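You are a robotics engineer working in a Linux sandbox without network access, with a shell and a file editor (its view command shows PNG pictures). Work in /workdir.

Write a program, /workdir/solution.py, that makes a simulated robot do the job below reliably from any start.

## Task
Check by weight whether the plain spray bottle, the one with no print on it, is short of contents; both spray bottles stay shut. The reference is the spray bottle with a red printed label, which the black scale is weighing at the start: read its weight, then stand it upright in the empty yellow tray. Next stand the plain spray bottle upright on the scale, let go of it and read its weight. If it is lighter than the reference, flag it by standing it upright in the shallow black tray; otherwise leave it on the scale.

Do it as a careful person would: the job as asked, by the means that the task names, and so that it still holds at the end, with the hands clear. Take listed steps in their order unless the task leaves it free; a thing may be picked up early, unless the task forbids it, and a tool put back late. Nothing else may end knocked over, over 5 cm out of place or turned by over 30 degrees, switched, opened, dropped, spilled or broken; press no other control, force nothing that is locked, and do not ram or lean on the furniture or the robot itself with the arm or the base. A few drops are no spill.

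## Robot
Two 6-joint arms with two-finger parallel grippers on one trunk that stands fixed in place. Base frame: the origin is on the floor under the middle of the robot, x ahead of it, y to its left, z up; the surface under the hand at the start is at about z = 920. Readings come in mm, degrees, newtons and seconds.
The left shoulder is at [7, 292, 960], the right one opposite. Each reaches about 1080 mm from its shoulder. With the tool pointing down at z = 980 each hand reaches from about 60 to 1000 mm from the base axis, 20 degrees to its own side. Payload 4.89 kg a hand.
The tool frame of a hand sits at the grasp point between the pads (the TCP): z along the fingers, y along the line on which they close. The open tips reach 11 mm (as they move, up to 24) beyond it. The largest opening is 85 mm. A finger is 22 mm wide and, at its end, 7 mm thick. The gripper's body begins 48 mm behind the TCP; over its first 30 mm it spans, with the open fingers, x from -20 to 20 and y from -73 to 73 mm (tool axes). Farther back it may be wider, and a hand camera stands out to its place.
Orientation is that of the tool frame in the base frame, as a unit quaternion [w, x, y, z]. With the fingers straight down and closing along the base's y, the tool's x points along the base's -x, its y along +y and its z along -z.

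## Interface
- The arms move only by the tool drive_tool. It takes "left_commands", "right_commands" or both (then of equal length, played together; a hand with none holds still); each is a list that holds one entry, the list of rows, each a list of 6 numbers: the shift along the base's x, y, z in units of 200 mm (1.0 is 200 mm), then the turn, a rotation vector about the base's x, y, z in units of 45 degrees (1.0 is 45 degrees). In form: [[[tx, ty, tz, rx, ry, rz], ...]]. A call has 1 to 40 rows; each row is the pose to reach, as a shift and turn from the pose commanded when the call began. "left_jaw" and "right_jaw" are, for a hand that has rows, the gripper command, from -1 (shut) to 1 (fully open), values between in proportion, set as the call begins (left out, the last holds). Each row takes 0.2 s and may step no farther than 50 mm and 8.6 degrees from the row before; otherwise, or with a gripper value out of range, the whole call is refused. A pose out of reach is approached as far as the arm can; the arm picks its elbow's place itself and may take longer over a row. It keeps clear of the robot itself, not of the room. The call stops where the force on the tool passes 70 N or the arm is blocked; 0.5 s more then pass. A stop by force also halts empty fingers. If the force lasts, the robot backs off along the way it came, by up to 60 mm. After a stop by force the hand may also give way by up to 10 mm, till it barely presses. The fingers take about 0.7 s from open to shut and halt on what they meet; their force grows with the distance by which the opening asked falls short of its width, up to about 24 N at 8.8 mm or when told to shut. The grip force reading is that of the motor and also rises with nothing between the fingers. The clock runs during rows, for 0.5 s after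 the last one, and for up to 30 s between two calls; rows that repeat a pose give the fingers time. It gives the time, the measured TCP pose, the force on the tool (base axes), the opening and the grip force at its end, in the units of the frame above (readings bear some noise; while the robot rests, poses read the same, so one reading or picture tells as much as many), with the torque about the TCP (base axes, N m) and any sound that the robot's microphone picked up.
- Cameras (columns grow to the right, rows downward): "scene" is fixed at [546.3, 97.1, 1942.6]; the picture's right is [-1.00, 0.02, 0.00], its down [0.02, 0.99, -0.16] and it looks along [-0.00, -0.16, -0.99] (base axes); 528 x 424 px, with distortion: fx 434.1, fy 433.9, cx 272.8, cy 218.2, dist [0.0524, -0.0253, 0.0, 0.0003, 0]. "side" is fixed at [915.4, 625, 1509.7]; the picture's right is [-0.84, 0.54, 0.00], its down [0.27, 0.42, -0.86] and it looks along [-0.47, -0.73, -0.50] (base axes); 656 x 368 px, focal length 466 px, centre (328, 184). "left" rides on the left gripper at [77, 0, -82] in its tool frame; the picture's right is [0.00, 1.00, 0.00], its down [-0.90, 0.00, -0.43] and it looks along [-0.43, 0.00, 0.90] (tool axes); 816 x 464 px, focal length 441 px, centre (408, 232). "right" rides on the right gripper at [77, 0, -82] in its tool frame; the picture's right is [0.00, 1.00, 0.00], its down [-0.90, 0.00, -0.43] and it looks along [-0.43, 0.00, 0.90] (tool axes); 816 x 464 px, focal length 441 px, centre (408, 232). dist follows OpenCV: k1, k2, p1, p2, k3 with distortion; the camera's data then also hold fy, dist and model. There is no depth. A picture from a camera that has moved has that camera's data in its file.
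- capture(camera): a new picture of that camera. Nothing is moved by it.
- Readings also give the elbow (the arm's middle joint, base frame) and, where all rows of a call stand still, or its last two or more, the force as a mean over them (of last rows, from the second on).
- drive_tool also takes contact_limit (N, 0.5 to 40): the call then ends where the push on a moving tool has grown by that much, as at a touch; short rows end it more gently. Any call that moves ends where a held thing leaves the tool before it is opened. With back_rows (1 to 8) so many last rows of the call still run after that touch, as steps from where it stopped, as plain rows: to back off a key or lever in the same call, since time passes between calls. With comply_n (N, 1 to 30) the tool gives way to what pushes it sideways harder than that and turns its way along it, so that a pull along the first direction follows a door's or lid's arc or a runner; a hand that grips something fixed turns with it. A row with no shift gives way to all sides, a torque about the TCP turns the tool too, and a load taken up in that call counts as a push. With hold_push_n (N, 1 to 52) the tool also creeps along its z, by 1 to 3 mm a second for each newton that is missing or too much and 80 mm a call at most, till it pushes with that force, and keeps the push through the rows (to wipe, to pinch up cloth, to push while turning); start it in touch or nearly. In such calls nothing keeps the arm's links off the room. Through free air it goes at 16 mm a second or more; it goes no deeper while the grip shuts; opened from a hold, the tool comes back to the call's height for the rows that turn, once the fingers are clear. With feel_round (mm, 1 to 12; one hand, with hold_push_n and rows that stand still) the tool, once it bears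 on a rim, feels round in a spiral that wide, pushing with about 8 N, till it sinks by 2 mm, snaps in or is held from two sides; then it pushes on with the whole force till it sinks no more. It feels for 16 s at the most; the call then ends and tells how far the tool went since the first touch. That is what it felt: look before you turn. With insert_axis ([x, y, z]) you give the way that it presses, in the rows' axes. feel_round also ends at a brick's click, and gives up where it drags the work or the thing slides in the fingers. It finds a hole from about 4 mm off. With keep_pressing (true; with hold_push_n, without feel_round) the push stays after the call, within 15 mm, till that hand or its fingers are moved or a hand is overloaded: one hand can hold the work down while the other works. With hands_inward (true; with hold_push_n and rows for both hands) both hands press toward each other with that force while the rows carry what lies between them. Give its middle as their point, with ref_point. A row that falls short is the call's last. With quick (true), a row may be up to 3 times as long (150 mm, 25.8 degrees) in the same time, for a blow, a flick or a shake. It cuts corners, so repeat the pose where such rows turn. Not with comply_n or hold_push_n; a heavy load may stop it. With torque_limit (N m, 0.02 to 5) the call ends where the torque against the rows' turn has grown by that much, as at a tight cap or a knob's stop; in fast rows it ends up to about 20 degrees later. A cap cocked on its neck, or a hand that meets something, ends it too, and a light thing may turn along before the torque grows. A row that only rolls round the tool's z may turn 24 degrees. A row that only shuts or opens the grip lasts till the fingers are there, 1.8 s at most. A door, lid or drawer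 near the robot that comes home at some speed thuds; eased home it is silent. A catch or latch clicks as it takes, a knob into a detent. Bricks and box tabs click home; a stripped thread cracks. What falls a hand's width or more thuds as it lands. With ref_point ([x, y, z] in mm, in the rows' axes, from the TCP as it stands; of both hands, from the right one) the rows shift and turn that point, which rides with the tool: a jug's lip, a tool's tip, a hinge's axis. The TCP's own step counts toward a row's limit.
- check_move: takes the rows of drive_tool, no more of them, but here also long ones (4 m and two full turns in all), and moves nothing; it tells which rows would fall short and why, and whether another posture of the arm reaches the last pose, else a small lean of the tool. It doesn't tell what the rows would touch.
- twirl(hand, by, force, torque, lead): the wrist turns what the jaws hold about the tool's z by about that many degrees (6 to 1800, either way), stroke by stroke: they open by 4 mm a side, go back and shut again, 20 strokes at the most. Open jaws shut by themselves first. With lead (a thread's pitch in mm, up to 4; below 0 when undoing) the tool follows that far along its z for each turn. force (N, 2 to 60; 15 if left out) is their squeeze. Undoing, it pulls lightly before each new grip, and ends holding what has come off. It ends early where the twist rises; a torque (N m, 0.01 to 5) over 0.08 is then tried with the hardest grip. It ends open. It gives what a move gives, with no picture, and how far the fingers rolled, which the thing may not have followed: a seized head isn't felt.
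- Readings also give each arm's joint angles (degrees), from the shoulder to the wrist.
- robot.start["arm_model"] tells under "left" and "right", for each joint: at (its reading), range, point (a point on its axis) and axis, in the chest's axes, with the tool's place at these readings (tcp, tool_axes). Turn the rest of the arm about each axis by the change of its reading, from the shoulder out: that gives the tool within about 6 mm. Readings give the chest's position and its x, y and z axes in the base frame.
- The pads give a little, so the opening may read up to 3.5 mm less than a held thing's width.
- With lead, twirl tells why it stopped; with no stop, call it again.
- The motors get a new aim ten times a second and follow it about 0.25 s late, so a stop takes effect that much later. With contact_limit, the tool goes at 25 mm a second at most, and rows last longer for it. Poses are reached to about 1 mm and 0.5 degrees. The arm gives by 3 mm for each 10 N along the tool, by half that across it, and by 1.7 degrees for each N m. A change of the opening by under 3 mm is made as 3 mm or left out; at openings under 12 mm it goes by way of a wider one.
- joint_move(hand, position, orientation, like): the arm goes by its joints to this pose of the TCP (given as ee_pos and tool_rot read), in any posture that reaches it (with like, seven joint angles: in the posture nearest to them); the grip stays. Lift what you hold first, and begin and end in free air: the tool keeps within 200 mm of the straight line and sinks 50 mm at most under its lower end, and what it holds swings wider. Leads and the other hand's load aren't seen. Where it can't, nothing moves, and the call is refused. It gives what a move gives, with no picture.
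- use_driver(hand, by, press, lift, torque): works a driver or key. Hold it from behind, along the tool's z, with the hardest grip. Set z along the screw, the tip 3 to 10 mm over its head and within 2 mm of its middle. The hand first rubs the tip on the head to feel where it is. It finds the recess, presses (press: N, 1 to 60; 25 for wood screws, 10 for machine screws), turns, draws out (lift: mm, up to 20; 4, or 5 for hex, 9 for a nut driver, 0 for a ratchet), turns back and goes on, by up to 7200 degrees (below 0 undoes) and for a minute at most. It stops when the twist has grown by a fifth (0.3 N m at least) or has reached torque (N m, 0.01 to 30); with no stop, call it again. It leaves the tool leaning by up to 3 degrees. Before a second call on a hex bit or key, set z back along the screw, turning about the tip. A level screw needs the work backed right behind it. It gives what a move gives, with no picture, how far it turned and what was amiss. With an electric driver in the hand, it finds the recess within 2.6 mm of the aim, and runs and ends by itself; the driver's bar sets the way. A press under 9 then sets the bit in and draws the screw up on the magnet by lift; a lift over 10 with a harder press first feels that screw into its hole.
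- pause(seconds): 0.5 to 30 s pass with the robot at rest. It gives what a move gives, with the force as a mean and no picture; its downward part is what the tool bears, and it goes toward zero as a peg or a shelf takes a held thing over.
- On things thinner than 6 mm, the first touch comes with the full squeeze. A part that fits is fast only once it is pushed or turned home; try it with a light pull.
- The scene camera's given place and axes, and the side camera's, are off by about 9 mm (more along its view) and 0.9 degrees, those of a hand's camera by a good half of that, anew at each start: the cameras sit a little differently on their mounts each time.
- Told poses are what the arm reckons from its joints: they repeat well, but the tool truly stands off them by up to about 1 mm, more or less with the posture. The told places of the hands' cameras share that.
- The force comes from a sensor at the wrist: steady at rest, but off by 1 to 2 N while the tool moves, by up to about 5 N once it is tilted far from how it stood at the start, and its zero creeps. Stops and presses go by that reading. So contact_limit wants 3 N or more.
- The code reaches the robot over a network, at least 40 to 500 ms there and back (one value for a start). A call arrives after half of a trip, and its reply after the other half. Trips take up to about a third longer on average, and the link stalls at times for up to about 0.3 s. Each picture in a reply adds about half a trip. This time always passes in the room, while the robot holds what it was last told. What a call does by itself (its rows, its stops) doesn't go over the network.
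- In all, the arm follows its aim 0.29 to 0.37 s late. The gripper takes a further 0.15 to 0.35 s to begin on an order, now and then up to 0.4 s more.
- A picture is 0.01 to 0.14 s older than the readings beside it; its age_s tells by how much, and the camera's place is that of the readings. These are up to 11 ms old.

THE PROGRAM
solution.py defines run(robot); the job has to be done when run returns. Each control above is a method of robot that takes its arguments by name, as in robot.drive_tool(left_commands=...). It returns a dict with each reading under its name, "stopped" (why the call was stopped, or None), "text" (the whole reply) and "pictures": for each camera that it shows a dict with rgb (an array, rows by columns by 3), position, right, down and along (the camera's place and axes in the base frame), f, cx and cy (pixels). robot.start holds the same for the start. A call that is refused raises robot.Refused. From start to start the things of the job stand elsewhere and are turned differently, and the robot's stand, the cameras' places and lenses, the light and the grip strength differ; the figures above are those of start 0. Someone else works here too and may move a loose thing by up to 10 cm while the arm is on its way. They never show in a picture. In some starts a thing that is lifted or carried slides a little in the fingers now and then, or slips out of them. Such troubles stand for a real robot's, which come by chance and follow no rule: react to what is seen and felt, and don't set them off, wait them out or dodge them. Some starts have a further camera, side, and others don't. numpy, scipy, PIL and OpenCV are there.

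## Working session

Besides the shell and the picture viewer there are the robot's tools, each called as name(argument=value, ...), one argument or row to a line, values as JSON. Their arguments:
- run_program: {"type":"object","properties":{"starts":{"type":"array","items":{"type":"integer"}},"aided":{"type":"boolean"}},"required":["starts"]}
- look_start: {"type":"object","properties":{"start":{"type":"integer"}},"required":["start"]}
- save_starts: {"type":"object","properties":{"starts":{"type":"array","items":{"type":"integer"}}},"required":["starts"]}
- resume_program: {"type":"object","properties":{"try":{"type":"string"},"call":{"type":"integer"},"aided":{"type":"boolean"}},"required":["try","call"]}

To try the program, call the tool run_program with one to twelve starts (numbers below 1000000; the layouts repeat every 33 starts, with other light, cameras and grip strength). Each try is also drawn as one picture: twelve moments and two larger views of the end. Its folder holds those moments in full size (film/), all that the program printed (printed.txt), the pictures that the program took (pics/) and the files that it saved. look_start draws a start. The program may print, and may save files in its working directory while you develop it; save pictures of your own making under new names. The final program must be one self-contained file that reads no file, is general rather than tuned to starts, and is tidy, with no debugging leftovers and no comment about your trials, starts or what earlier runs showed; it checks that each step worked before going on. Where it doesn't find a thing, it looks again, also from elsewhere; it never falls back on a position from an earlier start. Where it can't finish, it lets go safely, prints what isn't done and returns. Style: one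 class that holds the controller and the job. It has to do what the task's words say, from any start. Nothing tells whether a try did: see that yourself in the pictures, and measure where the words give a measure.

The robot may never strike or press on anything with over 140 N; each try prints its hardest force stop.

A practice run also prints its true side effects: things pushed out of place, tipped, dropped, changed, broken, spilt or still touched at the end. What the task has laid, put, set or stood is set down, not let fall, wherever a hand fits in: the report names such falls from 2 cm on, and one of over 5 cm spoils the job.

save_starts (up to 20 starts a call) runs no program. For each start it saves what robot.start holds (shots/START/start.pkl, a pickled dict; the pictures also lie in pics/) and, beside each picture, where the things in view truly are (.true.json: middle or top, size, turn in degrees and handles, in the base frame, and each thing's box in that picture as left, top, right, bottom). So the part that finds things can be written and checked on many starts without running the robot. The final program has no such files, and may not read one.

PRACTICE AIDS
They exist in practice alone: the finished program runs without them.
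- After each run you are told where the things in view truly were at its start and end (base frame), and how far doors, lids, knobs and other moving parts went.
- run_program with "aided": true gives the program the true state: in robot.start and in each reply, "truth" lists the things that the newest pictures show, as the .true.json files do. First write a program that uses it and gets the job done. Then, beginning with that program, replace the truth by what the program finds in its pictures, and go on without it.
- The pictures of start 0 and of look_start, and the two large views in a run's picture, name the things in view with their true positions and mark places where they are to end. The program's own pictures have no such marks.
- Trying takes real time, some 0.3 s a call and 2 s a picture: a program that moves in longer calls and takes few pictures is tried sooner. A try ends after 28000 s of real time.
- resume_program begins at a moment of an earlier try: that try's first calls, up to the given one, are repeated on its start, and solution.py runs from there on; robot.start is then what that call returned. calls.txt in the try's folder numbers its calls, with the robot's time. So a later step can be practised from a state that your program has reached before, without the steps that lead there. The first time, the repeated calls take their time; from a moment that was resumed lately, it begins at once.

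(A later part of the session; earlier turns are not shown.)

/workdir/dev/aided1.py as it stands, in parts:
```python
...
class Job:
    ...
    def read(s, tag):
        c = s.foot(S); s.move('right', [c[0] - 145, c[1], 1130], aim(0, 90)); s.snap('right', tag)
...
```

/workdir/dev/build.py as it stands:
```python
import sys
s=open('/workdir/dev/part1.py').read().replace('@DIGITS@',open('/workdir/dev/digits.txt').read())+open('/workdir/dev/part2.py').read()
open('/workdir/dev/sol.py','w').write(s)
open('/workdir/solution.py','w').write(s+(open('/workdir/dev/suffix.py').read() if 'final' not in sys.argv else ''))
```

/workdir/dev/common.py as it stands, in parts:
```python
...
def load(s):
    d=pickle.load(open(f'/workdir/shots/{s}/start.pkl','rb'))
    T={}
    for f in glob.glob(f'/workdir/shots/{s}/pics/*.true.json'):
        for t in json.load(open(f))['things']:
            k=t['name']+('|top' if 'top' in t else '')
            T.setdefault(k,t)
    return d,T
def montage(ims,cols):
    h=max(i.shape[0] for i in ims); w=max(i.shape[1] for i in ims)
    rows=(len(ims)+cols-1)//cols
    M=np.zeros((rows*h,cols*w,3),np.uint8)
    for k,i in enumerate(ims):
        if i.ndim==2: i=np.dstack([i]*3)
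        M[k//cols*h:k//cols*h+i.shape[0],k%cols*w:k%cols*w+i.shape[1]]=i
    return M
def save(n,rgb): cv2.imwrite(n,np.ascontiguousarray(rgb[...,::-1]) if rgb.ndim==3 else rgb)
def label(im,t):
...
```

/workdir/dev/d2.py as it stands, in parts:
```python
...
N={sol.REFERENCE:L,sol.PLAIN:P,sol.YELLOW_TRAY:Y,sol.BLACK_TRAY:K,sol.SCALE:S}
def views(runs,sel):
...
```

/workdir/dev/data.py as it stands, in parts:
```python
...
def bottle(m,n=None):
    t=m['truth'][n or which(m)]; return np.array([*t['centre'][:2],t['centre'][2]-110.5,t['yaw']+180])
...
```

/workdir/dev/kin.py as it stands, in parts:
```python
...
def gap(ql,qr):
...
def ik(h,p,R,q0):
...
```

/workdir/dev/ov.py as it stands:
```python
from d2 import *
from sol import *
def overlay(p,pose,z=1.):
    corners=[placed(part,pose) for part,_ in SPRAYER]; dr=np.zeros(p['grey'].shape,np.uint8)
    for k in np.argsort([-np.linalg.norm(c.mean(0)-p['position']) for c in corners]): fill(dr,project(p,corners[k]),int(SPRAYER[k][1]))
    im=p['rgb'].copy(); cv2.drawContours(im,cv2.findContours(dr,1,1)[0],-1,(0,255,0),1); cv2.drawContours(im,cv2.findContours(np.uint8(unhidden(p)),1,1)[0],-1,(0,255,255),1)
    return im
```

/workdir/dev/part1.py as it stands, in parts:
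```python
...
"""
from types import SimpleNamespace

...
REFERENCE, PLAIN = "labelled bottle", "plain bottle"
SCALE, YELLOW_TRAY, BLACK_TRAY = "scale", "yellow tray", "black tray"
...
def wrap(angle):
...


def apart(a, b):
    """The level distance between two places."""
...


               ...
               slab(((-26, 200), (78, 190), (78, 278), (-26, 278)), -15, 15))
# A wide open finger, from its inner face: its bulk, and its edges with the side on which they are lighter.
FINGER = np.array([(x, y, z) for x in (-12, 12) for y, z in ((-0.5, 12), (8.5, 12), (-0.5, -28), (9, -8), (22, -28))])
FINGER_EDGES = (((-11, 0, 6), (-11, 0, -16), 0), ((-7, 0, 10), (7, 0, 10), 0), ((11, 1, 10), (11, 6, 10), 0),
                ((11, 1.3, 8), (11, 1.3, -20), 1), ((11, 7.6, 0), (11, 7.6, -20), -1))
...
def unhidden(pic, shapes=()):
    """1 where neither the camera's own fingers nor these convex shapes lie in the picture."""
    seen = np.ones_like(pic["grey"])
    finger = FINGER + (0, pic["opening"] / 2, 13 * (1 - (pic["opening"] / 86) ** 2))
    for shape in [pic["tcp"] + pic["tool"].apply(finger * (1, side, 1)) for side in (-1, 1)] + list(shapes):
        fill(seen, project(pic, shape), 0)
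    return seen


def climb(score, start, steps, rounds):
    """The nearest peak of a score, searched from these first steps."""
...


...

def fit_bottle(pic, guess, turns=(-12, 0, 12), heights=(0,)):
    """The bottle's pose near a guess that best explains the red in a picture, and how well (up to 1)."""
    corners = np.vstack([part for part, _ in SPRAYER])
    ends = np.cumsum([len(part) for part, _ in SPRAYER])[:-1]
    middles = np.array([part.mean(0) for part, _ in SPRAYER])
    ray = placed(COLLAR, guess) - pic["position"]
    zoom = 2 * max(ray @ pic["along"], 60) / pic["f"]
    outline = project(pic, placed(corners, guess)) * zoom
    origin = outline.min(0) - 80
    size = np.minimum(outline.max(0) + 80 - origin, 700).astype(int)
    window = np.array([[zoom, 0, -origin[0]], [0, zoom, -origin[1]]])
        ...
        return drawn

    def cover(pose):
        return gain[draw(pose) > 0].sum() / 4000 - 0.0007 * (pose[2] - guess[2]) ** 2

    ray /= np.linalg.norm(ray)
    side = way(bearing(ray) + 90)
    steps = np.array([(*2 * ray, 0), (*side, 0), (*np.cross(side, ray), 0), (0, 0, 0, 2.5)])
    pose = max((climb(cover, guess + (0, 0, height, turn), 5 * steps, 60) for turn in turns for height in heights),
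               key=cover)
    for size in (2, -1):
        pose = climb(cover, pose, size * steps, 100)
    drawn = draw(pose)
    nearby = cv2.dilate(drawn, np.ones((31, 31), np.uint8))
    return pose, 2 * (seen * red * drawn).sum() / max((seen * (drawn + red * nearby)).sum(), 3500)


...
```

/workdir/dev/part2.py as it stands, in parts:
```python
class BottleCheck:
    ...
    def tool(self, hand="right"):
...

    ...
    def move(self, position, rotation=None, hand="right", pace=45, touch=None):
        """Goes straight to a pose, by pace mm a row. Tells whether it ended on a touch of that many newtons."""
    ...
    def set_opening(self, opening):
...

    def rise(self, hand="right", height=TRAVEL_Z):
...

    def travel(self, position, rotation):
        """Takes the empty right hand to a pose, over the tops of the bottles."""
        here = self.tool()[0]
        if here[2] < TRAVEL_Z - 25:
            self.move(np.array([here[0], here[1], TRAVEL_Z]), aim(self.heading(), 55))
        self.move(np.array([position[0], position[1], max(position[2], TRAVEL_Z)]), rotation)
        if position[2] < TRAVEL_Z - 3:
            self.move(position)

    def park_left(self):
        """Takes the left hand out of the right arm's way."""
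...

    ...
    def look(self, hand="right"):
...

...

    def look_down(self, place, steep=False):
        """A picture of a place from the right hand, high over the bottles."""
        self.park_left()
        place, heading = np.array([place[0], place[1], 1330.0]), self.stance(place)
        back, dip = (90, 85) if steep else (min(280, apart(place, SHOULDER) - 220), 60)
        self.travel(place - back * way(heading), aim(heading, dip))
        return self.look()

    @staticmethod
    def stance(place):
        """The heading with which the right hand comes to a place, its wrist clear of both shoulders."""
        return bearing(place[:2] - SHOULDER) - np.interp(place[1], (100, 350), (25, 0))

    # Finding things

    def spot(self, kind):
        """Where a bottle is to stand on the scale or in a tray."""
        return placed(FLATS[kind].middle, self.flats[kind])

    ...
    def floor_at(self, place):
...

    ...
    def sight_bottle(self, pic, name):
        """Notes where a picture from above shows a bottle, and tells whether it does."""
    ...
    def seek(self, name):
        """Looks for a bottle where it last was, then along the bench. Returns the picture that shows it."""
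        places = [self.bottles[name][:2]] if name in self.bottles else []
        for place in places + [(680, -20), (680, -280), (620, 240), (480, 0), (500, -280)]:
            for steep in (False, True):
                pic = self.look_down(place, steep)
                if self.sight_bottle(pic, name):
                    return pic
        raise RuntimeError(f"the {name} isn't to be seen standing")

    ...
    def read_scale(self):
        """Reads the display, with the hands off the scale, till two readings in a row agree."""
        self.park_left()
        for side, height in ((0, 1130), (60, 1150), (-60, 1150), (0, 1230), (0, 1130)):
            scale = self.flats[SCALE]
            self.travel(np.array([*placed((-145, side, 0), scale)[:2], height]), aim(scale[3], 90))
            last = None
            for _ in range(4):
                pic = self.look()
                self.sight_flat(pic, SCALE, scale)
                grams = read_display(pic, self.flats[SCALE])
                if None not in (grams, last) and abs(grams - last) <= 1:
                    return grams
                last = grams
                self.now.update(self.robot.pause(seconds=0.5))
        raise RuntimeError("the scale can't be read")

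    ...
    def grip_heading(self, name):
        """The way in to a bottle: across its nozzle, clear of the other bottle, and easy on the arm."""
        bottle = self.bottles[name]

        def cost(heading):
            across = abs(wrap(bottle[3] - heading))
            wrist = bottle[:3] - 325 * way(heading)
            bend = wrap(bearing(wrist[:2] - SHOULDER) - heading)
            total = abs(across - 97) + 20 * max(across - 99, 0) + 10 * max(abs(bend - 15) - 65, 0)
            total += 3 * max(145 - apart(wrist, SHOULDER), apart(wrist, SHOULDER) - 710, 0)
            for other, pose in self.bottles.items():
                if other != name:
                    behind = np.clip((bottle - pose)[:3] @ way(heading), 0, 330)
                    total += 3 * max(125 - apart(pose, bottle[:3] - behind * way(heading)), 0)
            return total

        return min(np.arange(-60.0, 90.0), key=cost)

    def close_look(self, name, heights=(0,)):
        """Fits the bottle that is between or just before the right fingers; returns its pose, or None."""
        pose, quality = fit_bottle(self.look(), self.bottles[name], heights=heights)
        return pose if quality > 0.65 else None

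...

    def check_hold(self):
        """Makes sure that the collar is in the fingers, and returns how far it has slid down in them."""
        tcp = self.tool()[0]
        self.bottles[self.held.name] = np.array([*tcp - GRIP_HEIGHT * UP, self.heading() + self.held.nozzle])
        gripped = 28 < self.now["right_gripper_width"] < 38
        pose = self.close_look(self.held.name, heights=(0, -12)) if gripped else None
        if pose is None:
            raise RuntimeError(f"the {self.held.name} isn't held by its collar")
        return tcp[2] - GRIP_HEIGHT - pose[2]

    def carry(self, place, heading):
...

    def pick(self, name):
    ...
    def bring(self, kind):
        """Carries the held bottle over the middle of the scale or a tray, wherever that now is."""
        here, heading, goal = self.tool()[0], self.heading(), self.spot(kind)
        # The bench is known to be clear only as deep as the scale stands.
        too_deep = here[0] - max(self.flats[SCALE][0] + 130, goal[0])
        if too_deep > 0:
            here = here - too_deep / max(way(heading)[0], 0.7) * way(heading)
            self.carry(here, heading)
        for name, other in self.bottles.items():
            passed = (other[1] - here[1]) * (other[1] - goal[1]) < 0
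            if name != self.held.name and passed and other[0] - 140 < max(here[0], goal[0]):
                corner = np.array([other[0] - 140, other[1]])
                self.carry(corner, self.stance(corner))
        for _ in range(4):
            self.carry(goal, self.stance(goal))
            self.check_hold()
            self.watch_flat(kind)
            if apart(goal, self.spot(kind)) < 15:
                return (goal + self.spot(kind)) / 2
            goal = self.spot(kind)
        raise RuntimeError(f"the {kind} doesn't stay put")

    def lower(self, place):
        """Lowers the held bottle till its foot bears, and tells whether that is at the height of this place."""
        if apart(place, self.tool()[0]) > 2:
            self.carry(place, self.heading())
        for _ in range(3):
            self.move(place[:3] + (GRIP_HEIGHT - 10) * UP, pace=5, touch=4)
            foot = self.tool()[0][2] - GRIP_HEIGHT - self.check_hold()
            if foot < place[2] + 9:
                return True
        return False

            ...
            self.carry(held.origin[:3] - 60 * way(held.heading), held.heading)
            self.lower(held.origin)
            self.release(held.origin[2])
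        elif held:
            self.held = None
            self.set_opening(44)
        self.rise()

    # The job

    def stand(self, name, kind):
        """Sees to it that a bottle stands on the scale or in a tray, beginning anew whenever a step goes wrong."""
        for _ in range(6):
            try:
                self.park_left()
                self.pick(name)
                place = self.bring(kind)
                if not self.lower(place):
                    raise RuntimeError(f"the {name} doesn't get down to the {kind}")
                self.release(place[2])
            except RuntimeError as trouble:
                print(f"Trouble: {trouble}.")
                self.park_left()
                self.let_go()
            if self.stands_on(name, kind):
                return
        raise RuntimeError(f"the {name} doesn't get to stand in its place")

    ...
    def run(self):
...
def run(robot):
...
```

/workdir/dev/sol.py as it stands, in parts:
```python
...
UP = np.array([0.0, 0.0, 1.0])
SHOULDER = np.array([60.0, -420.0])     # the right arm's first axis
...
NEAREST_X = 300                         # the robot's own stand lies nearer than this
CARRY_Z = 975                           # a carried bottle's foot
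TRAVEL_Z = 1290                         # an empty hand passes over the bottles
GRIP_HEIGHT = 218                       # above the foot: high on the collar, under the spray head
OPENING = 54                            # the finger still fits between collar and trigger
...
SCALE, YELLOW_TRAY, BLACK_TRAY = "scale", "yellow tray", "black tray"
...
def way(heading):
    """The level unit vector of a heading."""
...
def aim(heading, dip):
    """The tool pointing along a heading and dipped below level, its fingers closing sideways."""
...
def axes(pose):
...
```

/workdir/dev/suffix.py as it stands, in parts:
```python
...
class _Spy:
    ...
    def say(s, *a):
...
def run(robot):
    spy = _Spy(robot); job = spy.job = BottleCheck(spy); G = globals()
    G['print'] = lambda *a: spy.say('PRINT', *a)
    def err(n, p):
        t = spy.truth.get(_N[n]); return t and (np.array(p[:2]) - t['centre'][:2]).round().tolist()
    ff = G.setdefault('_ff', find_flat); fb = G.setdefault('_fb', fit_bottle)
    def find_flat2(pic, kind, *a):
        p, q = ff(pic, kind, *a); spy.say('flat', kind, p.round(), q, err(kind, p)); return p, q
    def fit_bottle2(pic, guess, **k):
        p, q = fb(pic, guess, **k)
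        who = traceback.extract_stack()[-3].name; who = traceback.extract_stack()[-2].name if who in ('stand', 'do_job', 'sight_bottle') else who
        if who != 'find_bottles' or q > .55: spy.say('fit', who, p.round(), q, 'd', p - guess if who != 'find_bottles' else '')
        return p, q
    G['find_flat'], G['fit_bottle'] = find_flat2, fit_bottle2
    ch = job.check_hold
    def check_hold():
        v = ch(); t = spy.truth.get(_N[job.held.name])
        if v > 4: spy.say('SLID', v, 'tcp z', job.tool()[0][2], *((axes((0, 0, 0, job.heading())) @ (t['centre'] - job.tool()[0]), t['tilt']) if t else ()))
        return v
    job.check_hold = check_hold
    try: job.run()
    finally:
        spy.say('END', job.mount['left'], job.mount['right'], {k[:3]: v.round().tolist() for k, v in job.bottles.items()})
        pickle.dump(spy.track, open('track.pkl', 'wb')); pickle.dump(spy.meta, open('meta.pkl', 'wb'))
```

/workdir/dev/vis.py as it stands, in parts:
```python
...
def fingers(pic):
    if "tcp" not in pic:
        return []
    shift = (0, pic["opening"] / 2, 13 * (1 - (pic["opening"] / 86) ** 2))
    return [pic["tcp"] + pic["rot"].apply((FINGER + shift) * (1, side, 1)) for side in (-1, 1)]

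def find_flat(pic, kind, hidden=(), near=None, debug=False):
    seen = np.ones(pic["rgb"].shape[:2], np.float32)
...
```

View /workdir/dev/m0.png

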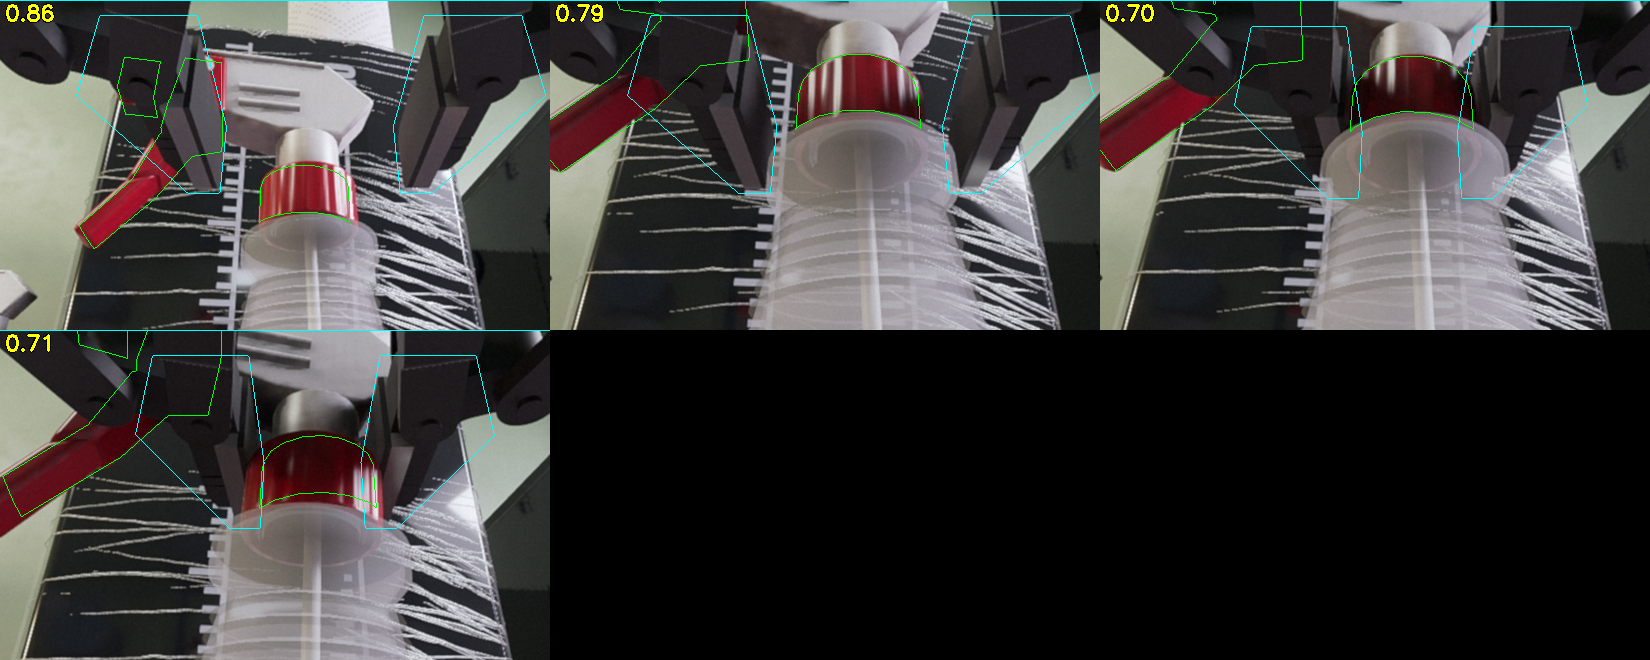

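```bash
cd /workdir/dev; python - <<'E'
s=open('part1.py').read()
def rep(a,b,n=1):
    global s
    assert s.count(a)==n,(a,s.count(a)); s=s.replace(a,b)
rep('''# A wide open finger, from its inner face: its bulk, and its edges with the side on which they are lighter.
FINGER = np.array([(x, y, z) for x in (-12, 12) for y, z in ((-0.5, 12), (8.5, 12), (-0.5, -28), (9, -8), (22, -28))])
''','''# A wide open finger, from its inner face: its pad and linkage, and its edges with the side on which they are lighter.
FINGER = [np.array([(x, y, z) for x in (-half, half) for y, z in outline]) for half, outline in (
    (12, ((-0.5, 12), (8.5, 12), (9, -40), (-0.5, -40))),
    (15, ((6, -14), (14, -16), (22, -28), (36, -29), (42, -45), (6, -45))))]
''')
rep('''    finger = FINGER + (0, pic["opening"] / 2, 13 * (1 - (pic["opening"] / 86) ** 2))
    for shape in [pic["tcp"] + pic["tool"].apply(finger * (1, side, 1)) for side in (-1, 1)] + list(shapes):
''','''    shift = (0, pic["opening"] / 2, 13 * (1 - (pic["opening"] / 86) ** 2))
    fingers = [pic["tcp"] + pic["tool"].apply((part + shift) * (1, side, 1)) for part in FINGER for side in (-1, 1)]
    for shape in [*fingers, *shapes]:
''')
open('part1.py','w').write(s)
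E
python build.py; python - <<'E'
from ov import *
ims=[]
for r,m,p in views('013_start11',lambda m:m['cam']=='right' and m['n'] in(7,26,30,32)):
    g=m['bottles'].get(REFERENCE,np.zeros(4)); pose,q=fit_bottle(p,g,heights=(0,-12)) if m['n']>9 else (g,0); print(m['n'],m['tag'][-30:],round(q,2),(pose-g).round(1))
    p['rgb']=np.uint8(255*(p['rgb']/255)**.6)
    ims.append(label(overlay(p,pose)[::-1,::-1][:250],f'{q:.2f}'))
save('m0.png',montage(ims,2))
E
```

```text
7 run/run/do_job/survey 0 [0. 0. 0. 0.]
26 stand/pick/approach/close_look 0.87 [ 1.2 -0.6 -1.9  1.4]
30 eck_hold/check_hold/close_look 0.92 [ 0.9 -0.6 -0.3  0.3]
32 eck_hold/check_hold/close_look 0.92 [11.4  3.1 -7.8  5.2]
```

View /workdir/dev/m0.png

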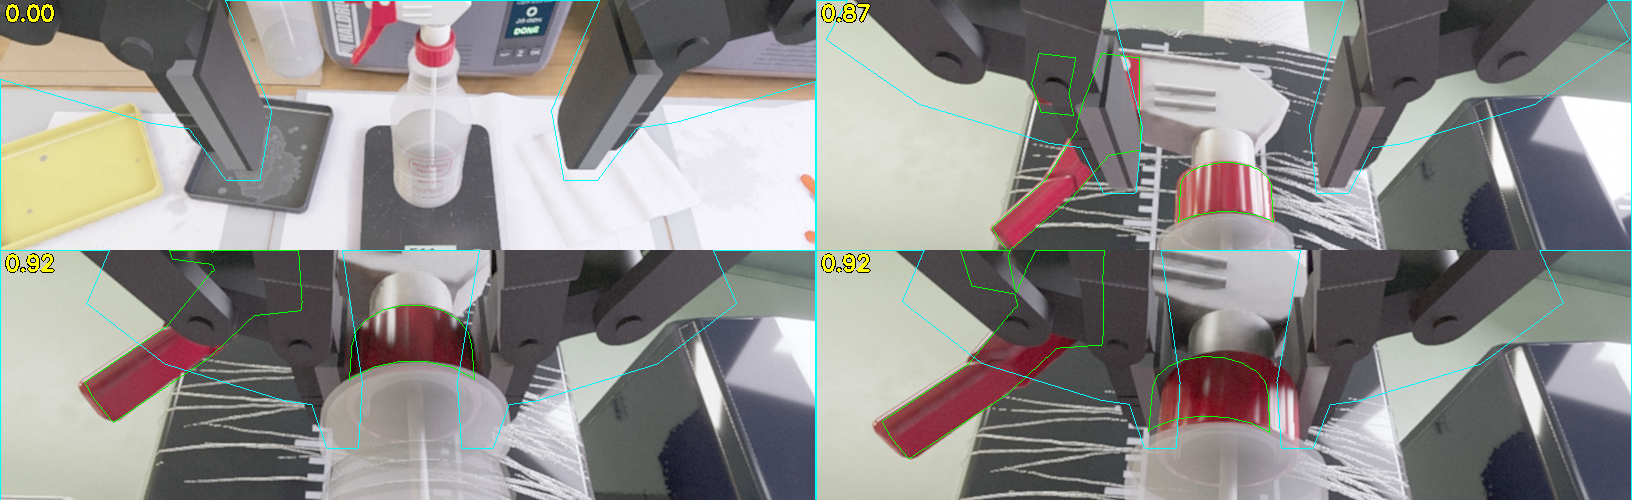

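```bash
cd /workdir/dev; python - <<'E'
s=open('part1.py').read()
def rep(a,b,n=1):
    global s
    assert s.count(a)==n,(a,s.count(a)); s=s.replace(a,b)
rep('''    (12, ((-0.5, 12), (8.5, 12), (9, -40), (-0.5, -40))),
    (15, ((6, -14), (14, -16), (22, -28), (36, -29), (42, -45), (6, -45))))]
''','''    (11.5, ((0, 12), (8.5, 12), (9, -30), (0, -30))),
    (13, ((6, -20), (14, -21), (21, -32), (36, -32), (42, -45), (6, -45))))]
''')
rep('''def fit_bottle(pic, guess, turns=(-12, 0, 12), heights=(0,)):
    """The bottle's pose near a guess that best explains the red in a picture, and how well (up to 1)."""
''','''def fit_bottle(pic, guess, turns=(-12, 0, 12), held=False):
    """The bottle's pose near a guess that best explains the red in a picture, and how well (up to 1).

    A standing bottle keeps to the height of the guess; a held one keeps to its place, but may have slid down.
    """
    drops, firmness = ((0, 12), (0.003, 0.003, 0)) if held else ((0,), (0, 0, 0.0007))
''')
rep("/ 4000 - 0.0007 * (pose[2] - guess[2]) ** 2","/ 4000 - (pose - guess)[:3] ** 2 @ firmness")
rep('''    pose = max((climb(cover, guess + (0, 0, height, turn), 5 * steps, 60) for turn in turns for height in heights),
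               key=cover)
''','''    pose = max((climb(cover, guess + (0, 0, -drop, turn), 5 * steps, 60) for turn in turns for drop in drops),
               key=cover)
''')
open('part1.py','w').write(s)
s=open('part2.py').read()
rep("def close_look(self, name, heights=(0,)):","def close_look(self, name):")
rep("self.bottles[name], heights=heights)","self.bottles[name], held=self.held is not None)")
rep("self.close_look(self.held.name, heights=(0, -12))","self.close_look(self.held.name)")
open('part2.py','w').write(s)
E
python build.py; cat > t9.py <<'E'
from ov import *
import sys,data
R={}
for r,m,p in views(sys.argv[1],lambda m:m['tag'].endswith('close_look')):
    n=min(m['bottles'],key=lambda k:apart(m['bottles'][k],p['tcp'])); g=m['bottles'][n].copy(); held='check_hold' in m['tag']
    t=m['truth'].get(N[n])
    if not t: continue
    pose,q=fit_bottle(p,g,held=held); tz=t['centre'][2]-110.5
    k='held' if held else m['tag'].split('/')[-2]
    R.setdefault(k,[]).append((q,apart(pose,t['centre']) if t['tilt']<1 else 0,pose[2]-tz,abs(wrap(pose[3]-t['yaw']-180)),apart(pose,g)))
for k,v in R.items():
    v=np.array(v); print(k,len(v)); print(np.percentile(v,[0,5,50,95,100],axis=0).T.round(2))
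E
time python t9.py '013_start1[01234]'
```

```text
approach 45
[[ 0.84  0.84  0.87  0.91  0.91]
 [ 0.    0.    0.    3.98  4.09]
 [-1.84 -1.61 -0.28  0.96  1.18]
 [ 0.14  0.17  1.37  3.26  3.52]
 [ 0.16  0.32  1.26  4.22  6.35]]
held 62
[[ 0.87  0.88  0.9   0.94  0.95]
 [ 0.    0.    0.    2.28  3.04]
 [-0.64 -0.28  0.74  1.69  3.16]
 [ 0.02  0.1   0.98  3.16  3.84]
 [ 0.15  0.27  0.76  2.49  3.21]]
release 52
[[ 0.86  0.87  0.89  0.95  0.96]
 [ 0.    0.    2.1   4.79  5.86]
 [-1.85 -1.32  0.    1.03  1.14]
 [ 0.01  0.16  1.46  3.48  4.73]
 [ 0.19  0.4   1.39  8.45  9.45]]
real	0m18.646s
user	0m18.646s
sys	0m0.156s
```

```bash
cd /workdir/dev; python - <<'E'
s=open('part1.py').read()
def rep(a,b,n=1):
    global s
    assert s.count(a)==n,(a,s.count(a)); s=s.replace(a,b)
rep("CARRY_Z = 975 ","CLEAR_DEPTH = 130                       # beyond the scale's middle; tall things may stand farther back\nCARRY_Z = 975 ")
open('part1.py','w').write(s)
s=open('part2.py').read()
a=s.index("    def look_down("); b=s.index("    @staticmethod\n    def stance")
s=s[:a]+'''    def look_down(self, place, steep=False):
        """A picture of a place from the right hand, high over the bottles."""
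        self.park_left()
        place, heading = np.array([place[0], place[1], 1320.0]), self.stance(place)
        back, dip = (170, 72) if steep else (280, 60)
        back = np.clip(back, apart(place, SHOULDER) - 700, apart(place, SHOULDER) - 230)
        self.travel(place - back * way(heading), aim(heading, dip))
        return self.look()

'''+s[b:]
a=s.index("        places = [self.bottles[name][:2]]"); b=s.index("        raise RuntimeError(f\"the {name} isn't to be seen standing\")")
s=s[:a]+'''        views = [(self.bottles[name], steep) for steep in (False, True) if name in self.bottles]
        views += [((self.flats[SCALE][0] + depth, y), False)
                  for depth in (240, 0) for y in (0, -130, 130, -260, 260, -390, 390)]
        for place, steep in views:
            pic = self.look_down(place, steep)
            if self.sight_bottle(pic, name):
                return pic
'''+s[b:]
rep('''            for other, pose in self.bottles.items():
                if other != name:
''','''            if bottle[0] > self.flats[SCALE][0] + CLEAR_DEPTH:
                total += 30 * max(abs(heading) - 35, 0)
            for other, pose in self.bottles.items():
                if other != name:
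''')
rep('"""The way in to a bottle: across its nozzle, clear of the other bottle, and easy on the arm."""','"""The way in to a bottle: across its nozzle, easy on the arm, and clear of what else stands there."""')
rep('''        # The bench is known to be clear only as deep as the scale stands.
        too_deep = here[0] - max(self.flats[SCALE][0] + 130, goal[0])
''','''        too_deep = here[0] - max(self.flats[SCALE][0] + CLEAR_DEPTH, goal[0])
''')
rep('''        gripped = 28 < self.now["right_gripper_width"] < 38
        pose = self.close_look(self.held.name) if gripped else None
''','''        pose = self.close_look(self.held.name) if self.grips_collar() else None
''')
rep('''    def check_hold(self):''','''    def grips_collar(self):
        return 28 < self.now["right_gripper_width"] < 38

    def check_hold(self):''')
a=s.index("    def lower("); b=s.index("    # The job")
s=s[:a]+'''    def touch_down(self, place):
        if apart(place, self.tool()[0]) > 2:
            self.carry(place, self.heading())
        self.move(place[:3] + (GRIP_HEIGHT - 10) * UP, pace=5, touch=4)

    def set_down(self, place):
        """Lowers the held bottle till its foot bears, and lets go if that is at the height of this place."""
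        for _ in range(3):
            self.touch_down(place)
            if self.tool()[0][2] - GRIP_HEIGHT - self.check_hold() < place[2] + 7:
                return self.release(place[2])
        raise RuntimeError(f"something is under the {self.held.name}")

    def release(self, floor):
        """Loosens the grip, and sinks the fingers away from a spray head that may have come to rest on one."""
        here = self.tool()[0]
        self.set_opening(44)
        self.move(np.array([here[0], here[1], floor + GRIP_HEIGHT - 1]), pace=5)
        self.bottles[self.held.name][2] = floor
        self.withdraw()

    def withdraw(self):
        """Opens the fingers and draws them back, keeping the bottle midway between them."""
        name, self.held, heading = self.held.name, None, self.heading()
        self.set_opening(OPENING)
        for _ in range(10):
            pose, here = self.close_look(name), self.tool()[0]
            if pose is None:
                break
            self.bottles[name][[0, 1, 3]] = pose[[0, 1, 3]]
            ahead, aside, _ = axes((*here, heading)) @ (pose[:3] - here)
            if ahead > 75:
                return
            back = max(-ahead, 0) if abs(aside) > 4 and ahead < 35 else 45
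            self.move(here + aside * way(heading + 90) - back * way(heading), pace=15)
        self.move(self.tool()[0] - 80 * way(heading), pace=10)

    def let_go(self):
        """Stands what is held back where it came from, and takes both hands clear."""
        self.park_left()
        held = self.held
        if held and self.grips_collar():
            self.carry(self.tool()[0], self.heading())
            self.carry(held.origin[:3] - 60 * way(held.heading), held.heading)
            self.touch_down(held.origin)
            self.release(held.origin[2])
        elif held:
            self.withdraw()
        self.rise()

'''+s[b:]
rep('''                self.park_left()
                self.pick(name)
                place = self.bring(kind)
                if not self.lower(place):
                    raise RuntimeError(f"the {name} doesn't get down to the {kind}")
                self.release(place[2])
            except RuntimeError as trouble:
                print(f"Trouble: {trouble}.")
                self.park_left()
                self.let_go()
''','''                self.pick(name)
                self.set_down(self.bring(kind))
            except RuntimeError as trouble:
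                print(f"Trouble: {trouble}.")
                self.let_go()
''')
rep('''        try:
            self.park_left()
            self.let_go()''','''        try:
            self.let_go()''')
open('part2.py','w').write(s)
E
python build.py; python - <<'E'
from kin import *
from sol import *
B=BottleCheck
T=[t for t in pickle.load(open('../runs/013_start54/track.pkl','rb')) if t[0]]
ql=np.array(T[-1][0]); qr0=np.array([10,0,0,80,100,90,0.])
for steep in (0,1):
  for x in (340,440,590,830,930):
    s=''
    for y in (-430,-260,0,260,390,480):
        place=np.array([x,y,1320.]); h=B.stance(place); back,dip=(170,72) if steep else (280,60)
        back=np.clip(back, apart(place, SHOULDER) - 700, apart(place, SHOULDER) - 230); p=place-back*way(h)
        q,e=ik('right',p,aim(h,dip),qr0); s+=f' x{p[0]:.0f} e{q[3]:.0f} g{gap(ql,q)[0]:.0f}{"!" if e>1 else ""} |'
    print(x,s)
E
```

```text
340  x295 e94 g295 | x248 e101 g503 | x105 e98 g416 | x194 e92 g257 | x249 e80 g160 | x257 e67 g77 |
440  x306 e101 g537 | x258 e100 g486 | x182 e97 g360 | x267 e88 g236 | x321 e75 g163 | x331 e61 g90 |
590  x339 e98 g542 | x313 e97 g459 | x318 e90 g316 | x385 e78 g230 | x437 e63 g197 | x415 e61 g164 |
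830  x578 e81 g542 | x557 e79 g493 | x551 e67 g379 | x554 e59 g320 | x542 e61 g314 | x515 e61 g278 |
930  x678 e68 g539 | x659 e66 g517 | x650 e50 g401 | x577 e58 g350 | x572 e61 g355 | x547 e61 g319 |
340  x295 e94 g473 | x248 e94 g503 | x195 e88 g339 | x251 e68 g159 | x284 e46 g62 | x268 e43 g41 |
440  x306 e93 g538 | x270 e93 g489 | x283 e84 g314 | x335 e61 g159 | x357 e43 g103 | x332 e43 g82 |
590  x437 e86 g537 | x422 e85 g510 | x425 e72 g332 | x466 e44 g218 | x443 e43 g192 | x415 e43 g161 |
830  x677 e57 g538 | x665 e54 g525 | x653 e32 g440 | x554 e41 g323 | x542 e43 g314 | x515 e43 g278 |
930  x777 e33 g538 | x751 e32 g510 | x664 e26 g438 | x577 e40 g354 | x572 e43 g356 | x547 e43 g320 |
```

```bash
cd /workdir/dev; python - <<'E'
def rep(a,b,n=1):
    global s
    assert s.count(a)==n,(a,s.count(a)); s=s.replace(a,b)
s=open('part1.py').read()
rep("from types import SimpleNamespace","from contextlib import suppress\nfrom types import SimpleNamespace")
open('part1.py','w').write(s)
s=open('part2.py').read()
rep('''        """Takes the empty right hand to a pose, over the tops of the bottles."""
''','''        """Takes the empty right hand to a pose, over the tops of the bottles."""
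        self.park_left()
''')
rep('''high over the bottles."""
        self.park_left()
''','''high over the bottles."""
''')
rep('''agree."""
        self.park_left()
''','''agree."""
''')
rep("        self.move(self.tool()[0] - 80 * way(heading), pace=10)\n","        self.move(np.array([*self.bottles[name][:2], here[2]]) - 90 * way(heading), pace=10)\n")
rep('''            self.carry(self.tool()[0], self.heading())
            self.carry(held.origin[:3] - 60 * way(held.heading), held.heading)
            self.touch_down(held.origin)
            self.release(held.origin[2])
''','''            with suppress(RuntimeError):
                self.carry(self.tool()[0], self.heading())
                if apart(self.tool()[0], held.origin) > 20:
                    self.carry(held.origin[:3] - 110 * way(held.heading), held.heading)
                    self.carry(held.origin, held.heading)
            here = self.tool()[0]
            self.touch_down(self.floor_at(here))
            self.release(self.floor_at(here))
''')
rep('"""Stands what is held back where it came from, and takes both hands clear."""','"""Stands what is held back where it came from, or as near as the arm gets, and takes both hands clear."""')
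rep('''    def touch_down(self, place):
        if apart(place, self.tool()[0]) > 2:
            self.carry(place, self.heading())
        self.move(place[:3] + (GRIP_HEIGHT - 10) * UP, pace=5, touch=4)
''','''    def touch_down(self, floor):
        self.move(np.array([*self.tool()[0][:2], floor + GRIP_HEIGHT - 10]), pace=5, touch=4)
''')
rep('''        for _ in range(3):
            self.touch_down(place)
''','''        if apart(place, self.tool()[0]) > 2:
            self.carry(place, self.heading())
        for _ in range(3):
            self.touch_down(place[2])
''')
rep('''        here = self.tool()[0]
        self.set_opening(44)
        self.move(np.array([here[0], here[1], floor + GRIP_HEIGHT - 1]), pace=5)
''','''        self.set_opening(44)
        self.move(np.array([*self.tool()[0][:2], floor + GRIP_HEIGHT - 1]), pace=5)
''')
open('part2.py','w').write(s)
s=open('suffix.py').read()
rep("    try: job.run()\n","    if 'inject' in G: inject(job, spy)\n    try: job.run()\n")
open('suffix.py','w').write(s)
s=open('build.py').read()
rep("if 'final' not in sys.argv else ''))","if 'final' not in sys.argv else '')+(open('/workdir/dev/faults.py').read() if 'faults' in sys.argv else ''))")
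open('build.py','w').write(s)
E
cat > faults.py <<'E'

def inject(job, spy):
    done = set(); rng = np.random.default_rng(int(abs(job.now['right_ee_pos'][0]) * 10))
    def once(k):
        if k in done: return False
        done.add(k); spy.say('PRINT FAULT', k); return True
    def off(r=95): a = rng.uniform(0, 360); spy.say('PRINT FAULT dir', a); return np.array([*r * way(a), 0])
    survey, bring, set_down, close_look, grip_heading, pick = job.survey, job.bring, job.set_down, job.close_look, job.grip_heading, job.pick
    def survey2():
        survey(); job.flats[YELLOW_TRAY] += off(); job.flats[BLACK_TRAY] += off()
    def pick2(name):
        if once('moved ' + name): job.bottles[name] += off()
        pick(name)
    def bring2(kind):
        if kind == YELLOW_TRAY and once('lift'): raise RuntimeError('fault after lift')
        return bring(kind)
    def set_down2(place):
        if job.held.name == PLAIN and once('down'): raise RuntimeError('fault before set down')
        if job.held.name == PLAIN and apart(place, job.spot(BLACK_TRAY)) < 30 and once('rim'): place = place + 72 * way(job.flats[BLACK_TRAY][3] + 90 * round(-job.flats[BLACK_TRAY][3] / 90 + 1))
        set_down(place)
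    def close_look2(name):
        who = traceback.extract_stack()[-2].name
        if who == 'withdraw' and name == PLAIN and once('blind'): return None
        if who == 'approach' and name == PLAIN and once('lost'): return None
        return close_look(name)
    job.survey, job.bring, job.set_down, job.close_look, job.pick = survey2, bring2, set_down2, close_look2, pick2
E
python build.py faults; python -c "import sol"
```

```text
(no output)
```

run_program(
  starts=[15,29,22],
  aided=true,
)

```text
start 15: the program ran to its end; ended at 196 s after 122 calls; force stops 0; side effects: spray alcohol/cap is still touched; spray alcohol does not stay where it was left; picture: runs/014_start15/film.png
truly, at the start (base frame, mm): labelled spray bottle middle [608.0, -326.0, 1049.0], turned -92.0 degrees; finished parts tray top [544.0, 181.0, 925.0], turned 131.0 degrees; plain spray bottle middle [833.0, -134.0, 1034.0], turned -98.0 degrees; bench scale pan top [608.0, -330.0, 939.0], turned -90.0 degrees; draining tray top [558.0, -121.0, 925.0], turned 89.0 degrees; spray head middle [609.0, -303.0, 1083.0], turned -92.0 degrees; labelled spray bottle trigger middle [609.0, -279.0, 1184.0], turned to -0.0 degrees (shut 0.0, open 20.0); bench scale tare button middle [503.0, -384.0, 941.0], slid to -0.0 (shut 0.0, open 2.0); bench scale middle [590.0, -330.0, 930.0], turned -90.0 degrees; long paper towel middle [620.0, -381.0, 923.0], its own corners [[488.0, -143.0, 923.0], [468.0, -607.0, 923.0], [753.0, -617.0, 923.0], [773.0, -157.0, 923.0]], 100% lying open; silicone mat middle [616.0, -384.0, 921.0], its own corners [[471.0, -129.0, 921.0], [454.0, -627.0, 921.0], [761.0, -637.0, 921.0], [779.0, -141.0, 921.0]], 100% lying open; wrapped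 printer print key middle [773.0, -434.0, 993.0], slid to -0.0 (shut 0.0, open 2.0); wrapped printer arm key middle [776.0, -455.0, 993.0], slid to -0.0 (shut 0.0, open 2.0); finished parts tray middle [544.0, 181.0, 933.0], turned 131.0 degrees; wrapped printer confirm key middle [778.0, -475.0, 993.0], slid to -0.0 (shut 0.0, open 2.0); creased paper towel middle [624.0, -562.0, 928.0], its own corners [[519.0, -497.0, 923.0], [580.0, -680.0, 928.0], [730.0, -625.0, 923.0], [671.0, -448.0, 926.0]], 96% lying open
truly, at the end (base frame, mm): labelled spray bottle middle [542.0, 178.0, 1037.0], turned -48.0 degrees; finished parts tray top [545.0, 180.0, 925.0], turned 131.0 degrees; plain spray bottle middle [536.0, -265.0, 1167.0], turned -101.0 degrees; bench scale pan top [607.0, -330.0, 939.0], turned -90.0 degrees; draining tray top [524.0, -120.0, 925.0], turned 67.0 degrees; spray head middle [537.0, -255.0, 1206.0], turned -101.0 degrees; plain spray bottle trigger middle [534.0, -267.0, 1309.0], turned to -0.0 degrees (shut 0.0, open 20.0); bench scale tare button middle [503.0, -386.0, 941.0], slid to -0.0 (shut 0.0, open 2.0); bench scale middle [589.0, -331.0, 930.0], turned -90.0 degrees; wrapped printer hood middle [891.0, -352.0, 1316.0], turned to -0.0 degrees (shut 0.0, open 84.0); long paper towel middle [614.0, -383.0, 925.0], its own corners [[488.0, -143.0, 922.0], [470.0, -608.0, 923.0], [755.0, -615.0, 923.0], [679.0, -198.0, 923.0]], 94% lying open; silicone mat middle [616.0, -384.0, 921.0], its own corners [[471.0, -129.0, 921.0], [454.0, -627.0, 921.0], [761.0, -637.0, 921.0], [779.0, -141.0, 921.0]], 100% lying open; draining tray middle [524.0, -120.0, 932.0], turned 67.0 degrees; wrapped printer print key middle [773.0, -434.0, 993.0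], slid to -0.0 (shut 0.0, open 2.0); wrapped printer arm key middle [776.0, -455.0, 993.0], slid to -0.0 (shut 0.0, open 2.0); wrapped printer confirm key middle [778.0, -475.0, 993.0], slid to -0.0 (shut 0.0, open 2.0)
truly, parts that move: labelled spray bottle trigger turns from 0 (shut) to 20 (open) degrees: -0 at the start, -0 to -0 on the way, -0 at the end; bench scale tare button slides from 0 (shut) to 2 (open) mm: -0 at the start, -0 to -0 on the way, -0 at the end; wrapped printer print key slides from 0 (shut) to 2 (open) mm: -0 at the start, -0 to -0 on the way, -0 at the end; wrapped printer arm key slides from 0 (shut) to 2 (open) mm: -0 at the start, -0 to -0 on the way, -0 at the end; wrapped printer confirm key slides from 0 (shut) to 2 (open) mm: -0 at the start, -0 to -0 on the way, -0 at the end; wrapped printer hood turns from 0 (shut) to 84 (open) degrees: -0 at the start, -0 to -0 on the way, -0 at the end; plain spray bottle trigger turns from 0 (shut) to 20 (open) degrees: -0 at the start, -0 to -0 on the way, -0 at the end

start 29: the program ran to its end; ended at 224 s after 150 calls; force stops 0; side effects: spray alcohol tipped; picture: runs/014_start29/film.png
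truly, at the start (base frame, mm): labelled spray bottle middle [456.0, -175.0, 1049.0], turned -92.0 degrees; finished parts tray top [421.0, 299.0, 925.0], turned -83.0 degrees; plain spray bottle middle [683.0, 16.0, 1034.0], turned -98.0 degrees; bench scale pan top [458.0, -179.0, 939.0], turned -90.0 degrees; draining tray top [418.0, 16.0, 925.0], turned -94.0 degrees; spray head middle [457.0, -152.0, 1083.0], turned -92.0 degrees; labelled spray bottle trigger middle [458.0, -128.0, 1184.0], turned to -0.0 degrees (shut 0.0, open 20.0); wrapped printer hood middle [741.0, -202.0, 1316.0], turned to -0.0 degrees (shut 0.0, open 84.0); wrapped printer print key middle [623.0, -284.0, 993.0], slid to -0.0 (shut 0.0, open 2.0); wrapped printer arm key middle [626.0, -304.0, 993.0], slid to -0.0 (shut 0.0, open 2.0); wrapped printer confirm key middle [628.0, -325.0, 993.0], slid to -0.0 (shut 0.0, open 2.0); plain spray bottle trigger middle [689.0, 60.0, 1169.0], turned to -0.0 degrees (shut 0.0, open 20.0); spray head middle [686.0, 38.0, 1068.0], turned -98.0 degrees; long paper towel middle [470.0, -231.0, 923.0], its own corners [[338.0, 7.0, 923.0], [318.0, -457.0, 923.0], [603.0, -468.0, 923.0], [622.0, -6.0, 923.0]], 100% lying open; silicone mat middle [466.0, -234.0, 921.0], its own corners [[321.0, 21.0, 921.0], [304.0, -477.0, 921.0], [611.0, -487.0, 921.0], [629.0, 9.0, 921.0]], 100% lying open; bench scale middle [440.0, -179.0, 930.0], turned -90.0 degrees
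truly, at the end (base frame, mm): labelled spray bottle middle [426.0, 304.0, 1037.0], turned -29.0 degrees; finished parts tray top [422.0, 299.0, 925.0], turned -83.0 degrees; plain spray bottle middle [456.0, -135.0, 980.0], turned -18.0 degrees; bench scale pan top [458.0, -179.0, 939.0], turned -90.0 degrees; draining tray top [405.0, 15.0, 925.0], turned -100.0 degrees; spray head middle [407.0, 315.0, 1071.0], turned -29.0 degrees; labelled spray bottle trigger middle [387.0, 326.0, 1172.0], turned to -0.0 degrees (shut 0.0, open 20.0); draining tray middle [405.0, 15.0, 932.0], turned -100.0 degrees; stained paper towel middle [452.0, 210.0, 923.0], its own corners [[325.0, 356.0, 922.0], [310.0, 77.0, 923.0], [580.0, 63.0, 923.0], [594.0, 343.0, 923.0]], 100% lying open; finished parts tray middle [422.0, 299.0, 933.0], turned -83.0 degrees; silicone mat middle [468.0, 253.0, 921.0], its own corners [[320.0, 493.0, 921.0], [304.0, 24.0, 921.0], [616.0, 13.0, 921.0], [632.0, 482.0, 921.0]], 100% lying open
truly, parts that move: labelled spray bottle trigger turns from 0 (shut) to 20 (open) degrees: -0 at the start, -0 to -0 on the way, -0 at the end; wrapped printer hood turns from 0 (shut) to 84 (open) degrees: -0 at the start, -0 to -0 on the way, -0 at the end; wrapped printer print key slides from 0 (shut) to 2 (open) mm: -0 at the start, -0 to -0 on the way, -0 at the end; wrapped printer arm key slides from 0 (shut) to 2 (open) mm: -0 at the start, -0 to -0 on the way, -0 at the end; wrapped printer confirm key slides from 0 (shut) to 2 (open) mm: -0 at the start, -0 to -0 on the way, -0 at the end; plain spray bottle trigger turns from 0 (shut) to 20 (open) degrees: -0 at the start, -0 to -0 on the way, -0 at the end; bench scale tare button slides from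 0 (shut) to 2 (open) mm: -0 at the start, -0 to -0 on the way, -0 at the end

start 22: the program ran to its end; ended at 191 s after 120 calls; force stops 0; side effects: spray alcohol/cap is still touched; spray alcohol/cap does not stay where it was left; picture: runs/014_start22/film.png
truly, at the start (base frame, mm): labelled spray bottle middle [559.0, -174.0, 1049.0], turned -93.0 degrees; finished parts tray top [598.0, 243.0, 925.0], turned -153.0 degrees; plain spray bottle middle [783.0, 16.0, 1034.0], turned -98.0 degrees; bench scale pan top [558.0, -179.0, 939.0], turned -90.0 degrees; draining tray top [519.0, 19.0, 925.0], turned -94.0 degrees; spray head middle [560.0, -151.0, 1083.0], turned -93.0 degrees; labelled spray bottle trigger middle [561.0, -127.0, 1184.0], turned to -0.0 degrees (shut 0.0, open 20.0); stained paper towel middle [556.0, 210.0, 923.0], its own corners [[445.0, 369.0, 923.0], [402.0, 94.0, 922.0], [668.0, 52.0, 923.0], [711.0, 327.0, 923.0]], 100% lying open; draining tray middle [519.0, 19.0, 932.0], turned -94.0 degrees; silicone mat middle [568.0, 253.0, 921.0], its own corners [[420.0, 493.0, 921.0], [404.0, 24.0, 921.0], [716.0, 13.0, 921.0], [732.0, 482.0, 921.0]], 100% lying open; finished parts tray middle [598.0, 243.0, 933.0], turned -153.0 degrees; plain spray bottle trigger middle [789.0, 60.0, 1169.0], turned to -0.0 degrees (shut 0.0, open 20.0); spray head middle [786.0, 38.0, 1068.0], turned -98.0 degrees; bench scale tare button middle [453.0, -234.0, 941.0], slid to -0.0 (shut 0.0, open 2.0); bench scale middle [540.0, -179.0, 930.0], turned -90.0 degrees; long paper towel middle [570.0, -231.0, 923.0], its own corners [[438.0, 6.0, 922.0], [418.0, -457.0, 923.0], [703.0, -467.0, 923.0], [722.0, -6.0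, 923.0]], 100% lying open
truly, at the end (base frame, mm): labelled spray bottle middle [606.0, 248.0, 1037.0], turned -42.0 degrees; finished parts tray top [598.0, 242.0, 925.0], turned -153.0 degrees; plain spray bottle middle [465.0, -145.0, 1168.0], turned -97.0 degrees; bench scale pan top [557.0, -182.0, 939.0], turned -90.0 degrees; draining tray top [486.0, 23.0, 925.0], turned -112.0 degrees; spray head middle [472.0, -127.0, 1203.0], turned -97.0 degrees; plain spray bottle trigger middle [489.0, -116.0, 1305.0], turned to -0.0 degrees (shut 0.0, open 20.0); bench scale tare button middle [453.0, -236.0, 941.0], slid to -0.0 (shut 0.0, open 2.0); bench scale middle [539.0, -182.0, 930.0], turned -90.0 degrees; wrapped printer hood middle [841.0, -202.0, 1316.0], turned to -0.0 degrees (shut 0.0, open 84.0); long paper towel middle [569.0, -233.0, 924.0], its own corners [[438.0, 6.0, 922.0], [418.0, -458.0, 923.0], [703.0, -467.0, 923.0], [699.0, -12.0, 928.0]], 100% lying open; silicone mat middle [566.0, -234.0, 921.0], its own corners [[421.0, 21.0, 921.0], [404.0, -477.0, 921.0], [711.0, -487.0, 921.0], [728.0, 8.0, 921.0]], 100% lying open; draining tray middle [486.0, 23.0, 932.0], turned -112.0 degrees; wrapped printer print key middle [723.0, -284.0, 993.0], slid to -0.0 (shut 0.0, open 2.0); wrapped printer arm key middle [726.0, -304.0, 993.0], slid to -0.0 (shut 0.0, open 2.0); wrapped printer confirm key middle [728.0, -325.0, 993.0], slid to -0.0 (shut 0.0, open 2.0)
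truly, parts that move: labelled spray bottle trigger turns from 0 (shut) to 20 (open) degrees: -0 at the start, -0 to -0 on the way, -0 at the end; plain spray bottle trigger turns from 0 (shut) to 20 (open) degrees: -0 at the start, -0 to -0 on the way, -0 at the end; bench scale tare button slides from 0 (shut) to 2 (open) mm: -0 at the start, -0 to -0 on the way, -0 at the end; wrapped printer hood turns from 0 (shut) to 84 (open) degrees: -0 at the start, -0 to -0 on the way, -0 at the end; wrapped printer print key slides from 0 (shut) to 2 (open) mm: -0 at the start, -0 to -0 on the way, -0 at the end; wrapped printer arm key slides from 0 (shut) to 2 (open) mm: -0 at the start, -0 to -0 on the way, -0 at the end; wrapped printer confirm key slides from 0 (shut) to 2 (open) mm: -0 at the start, -0 to -0 on the way, -0 at the end
```

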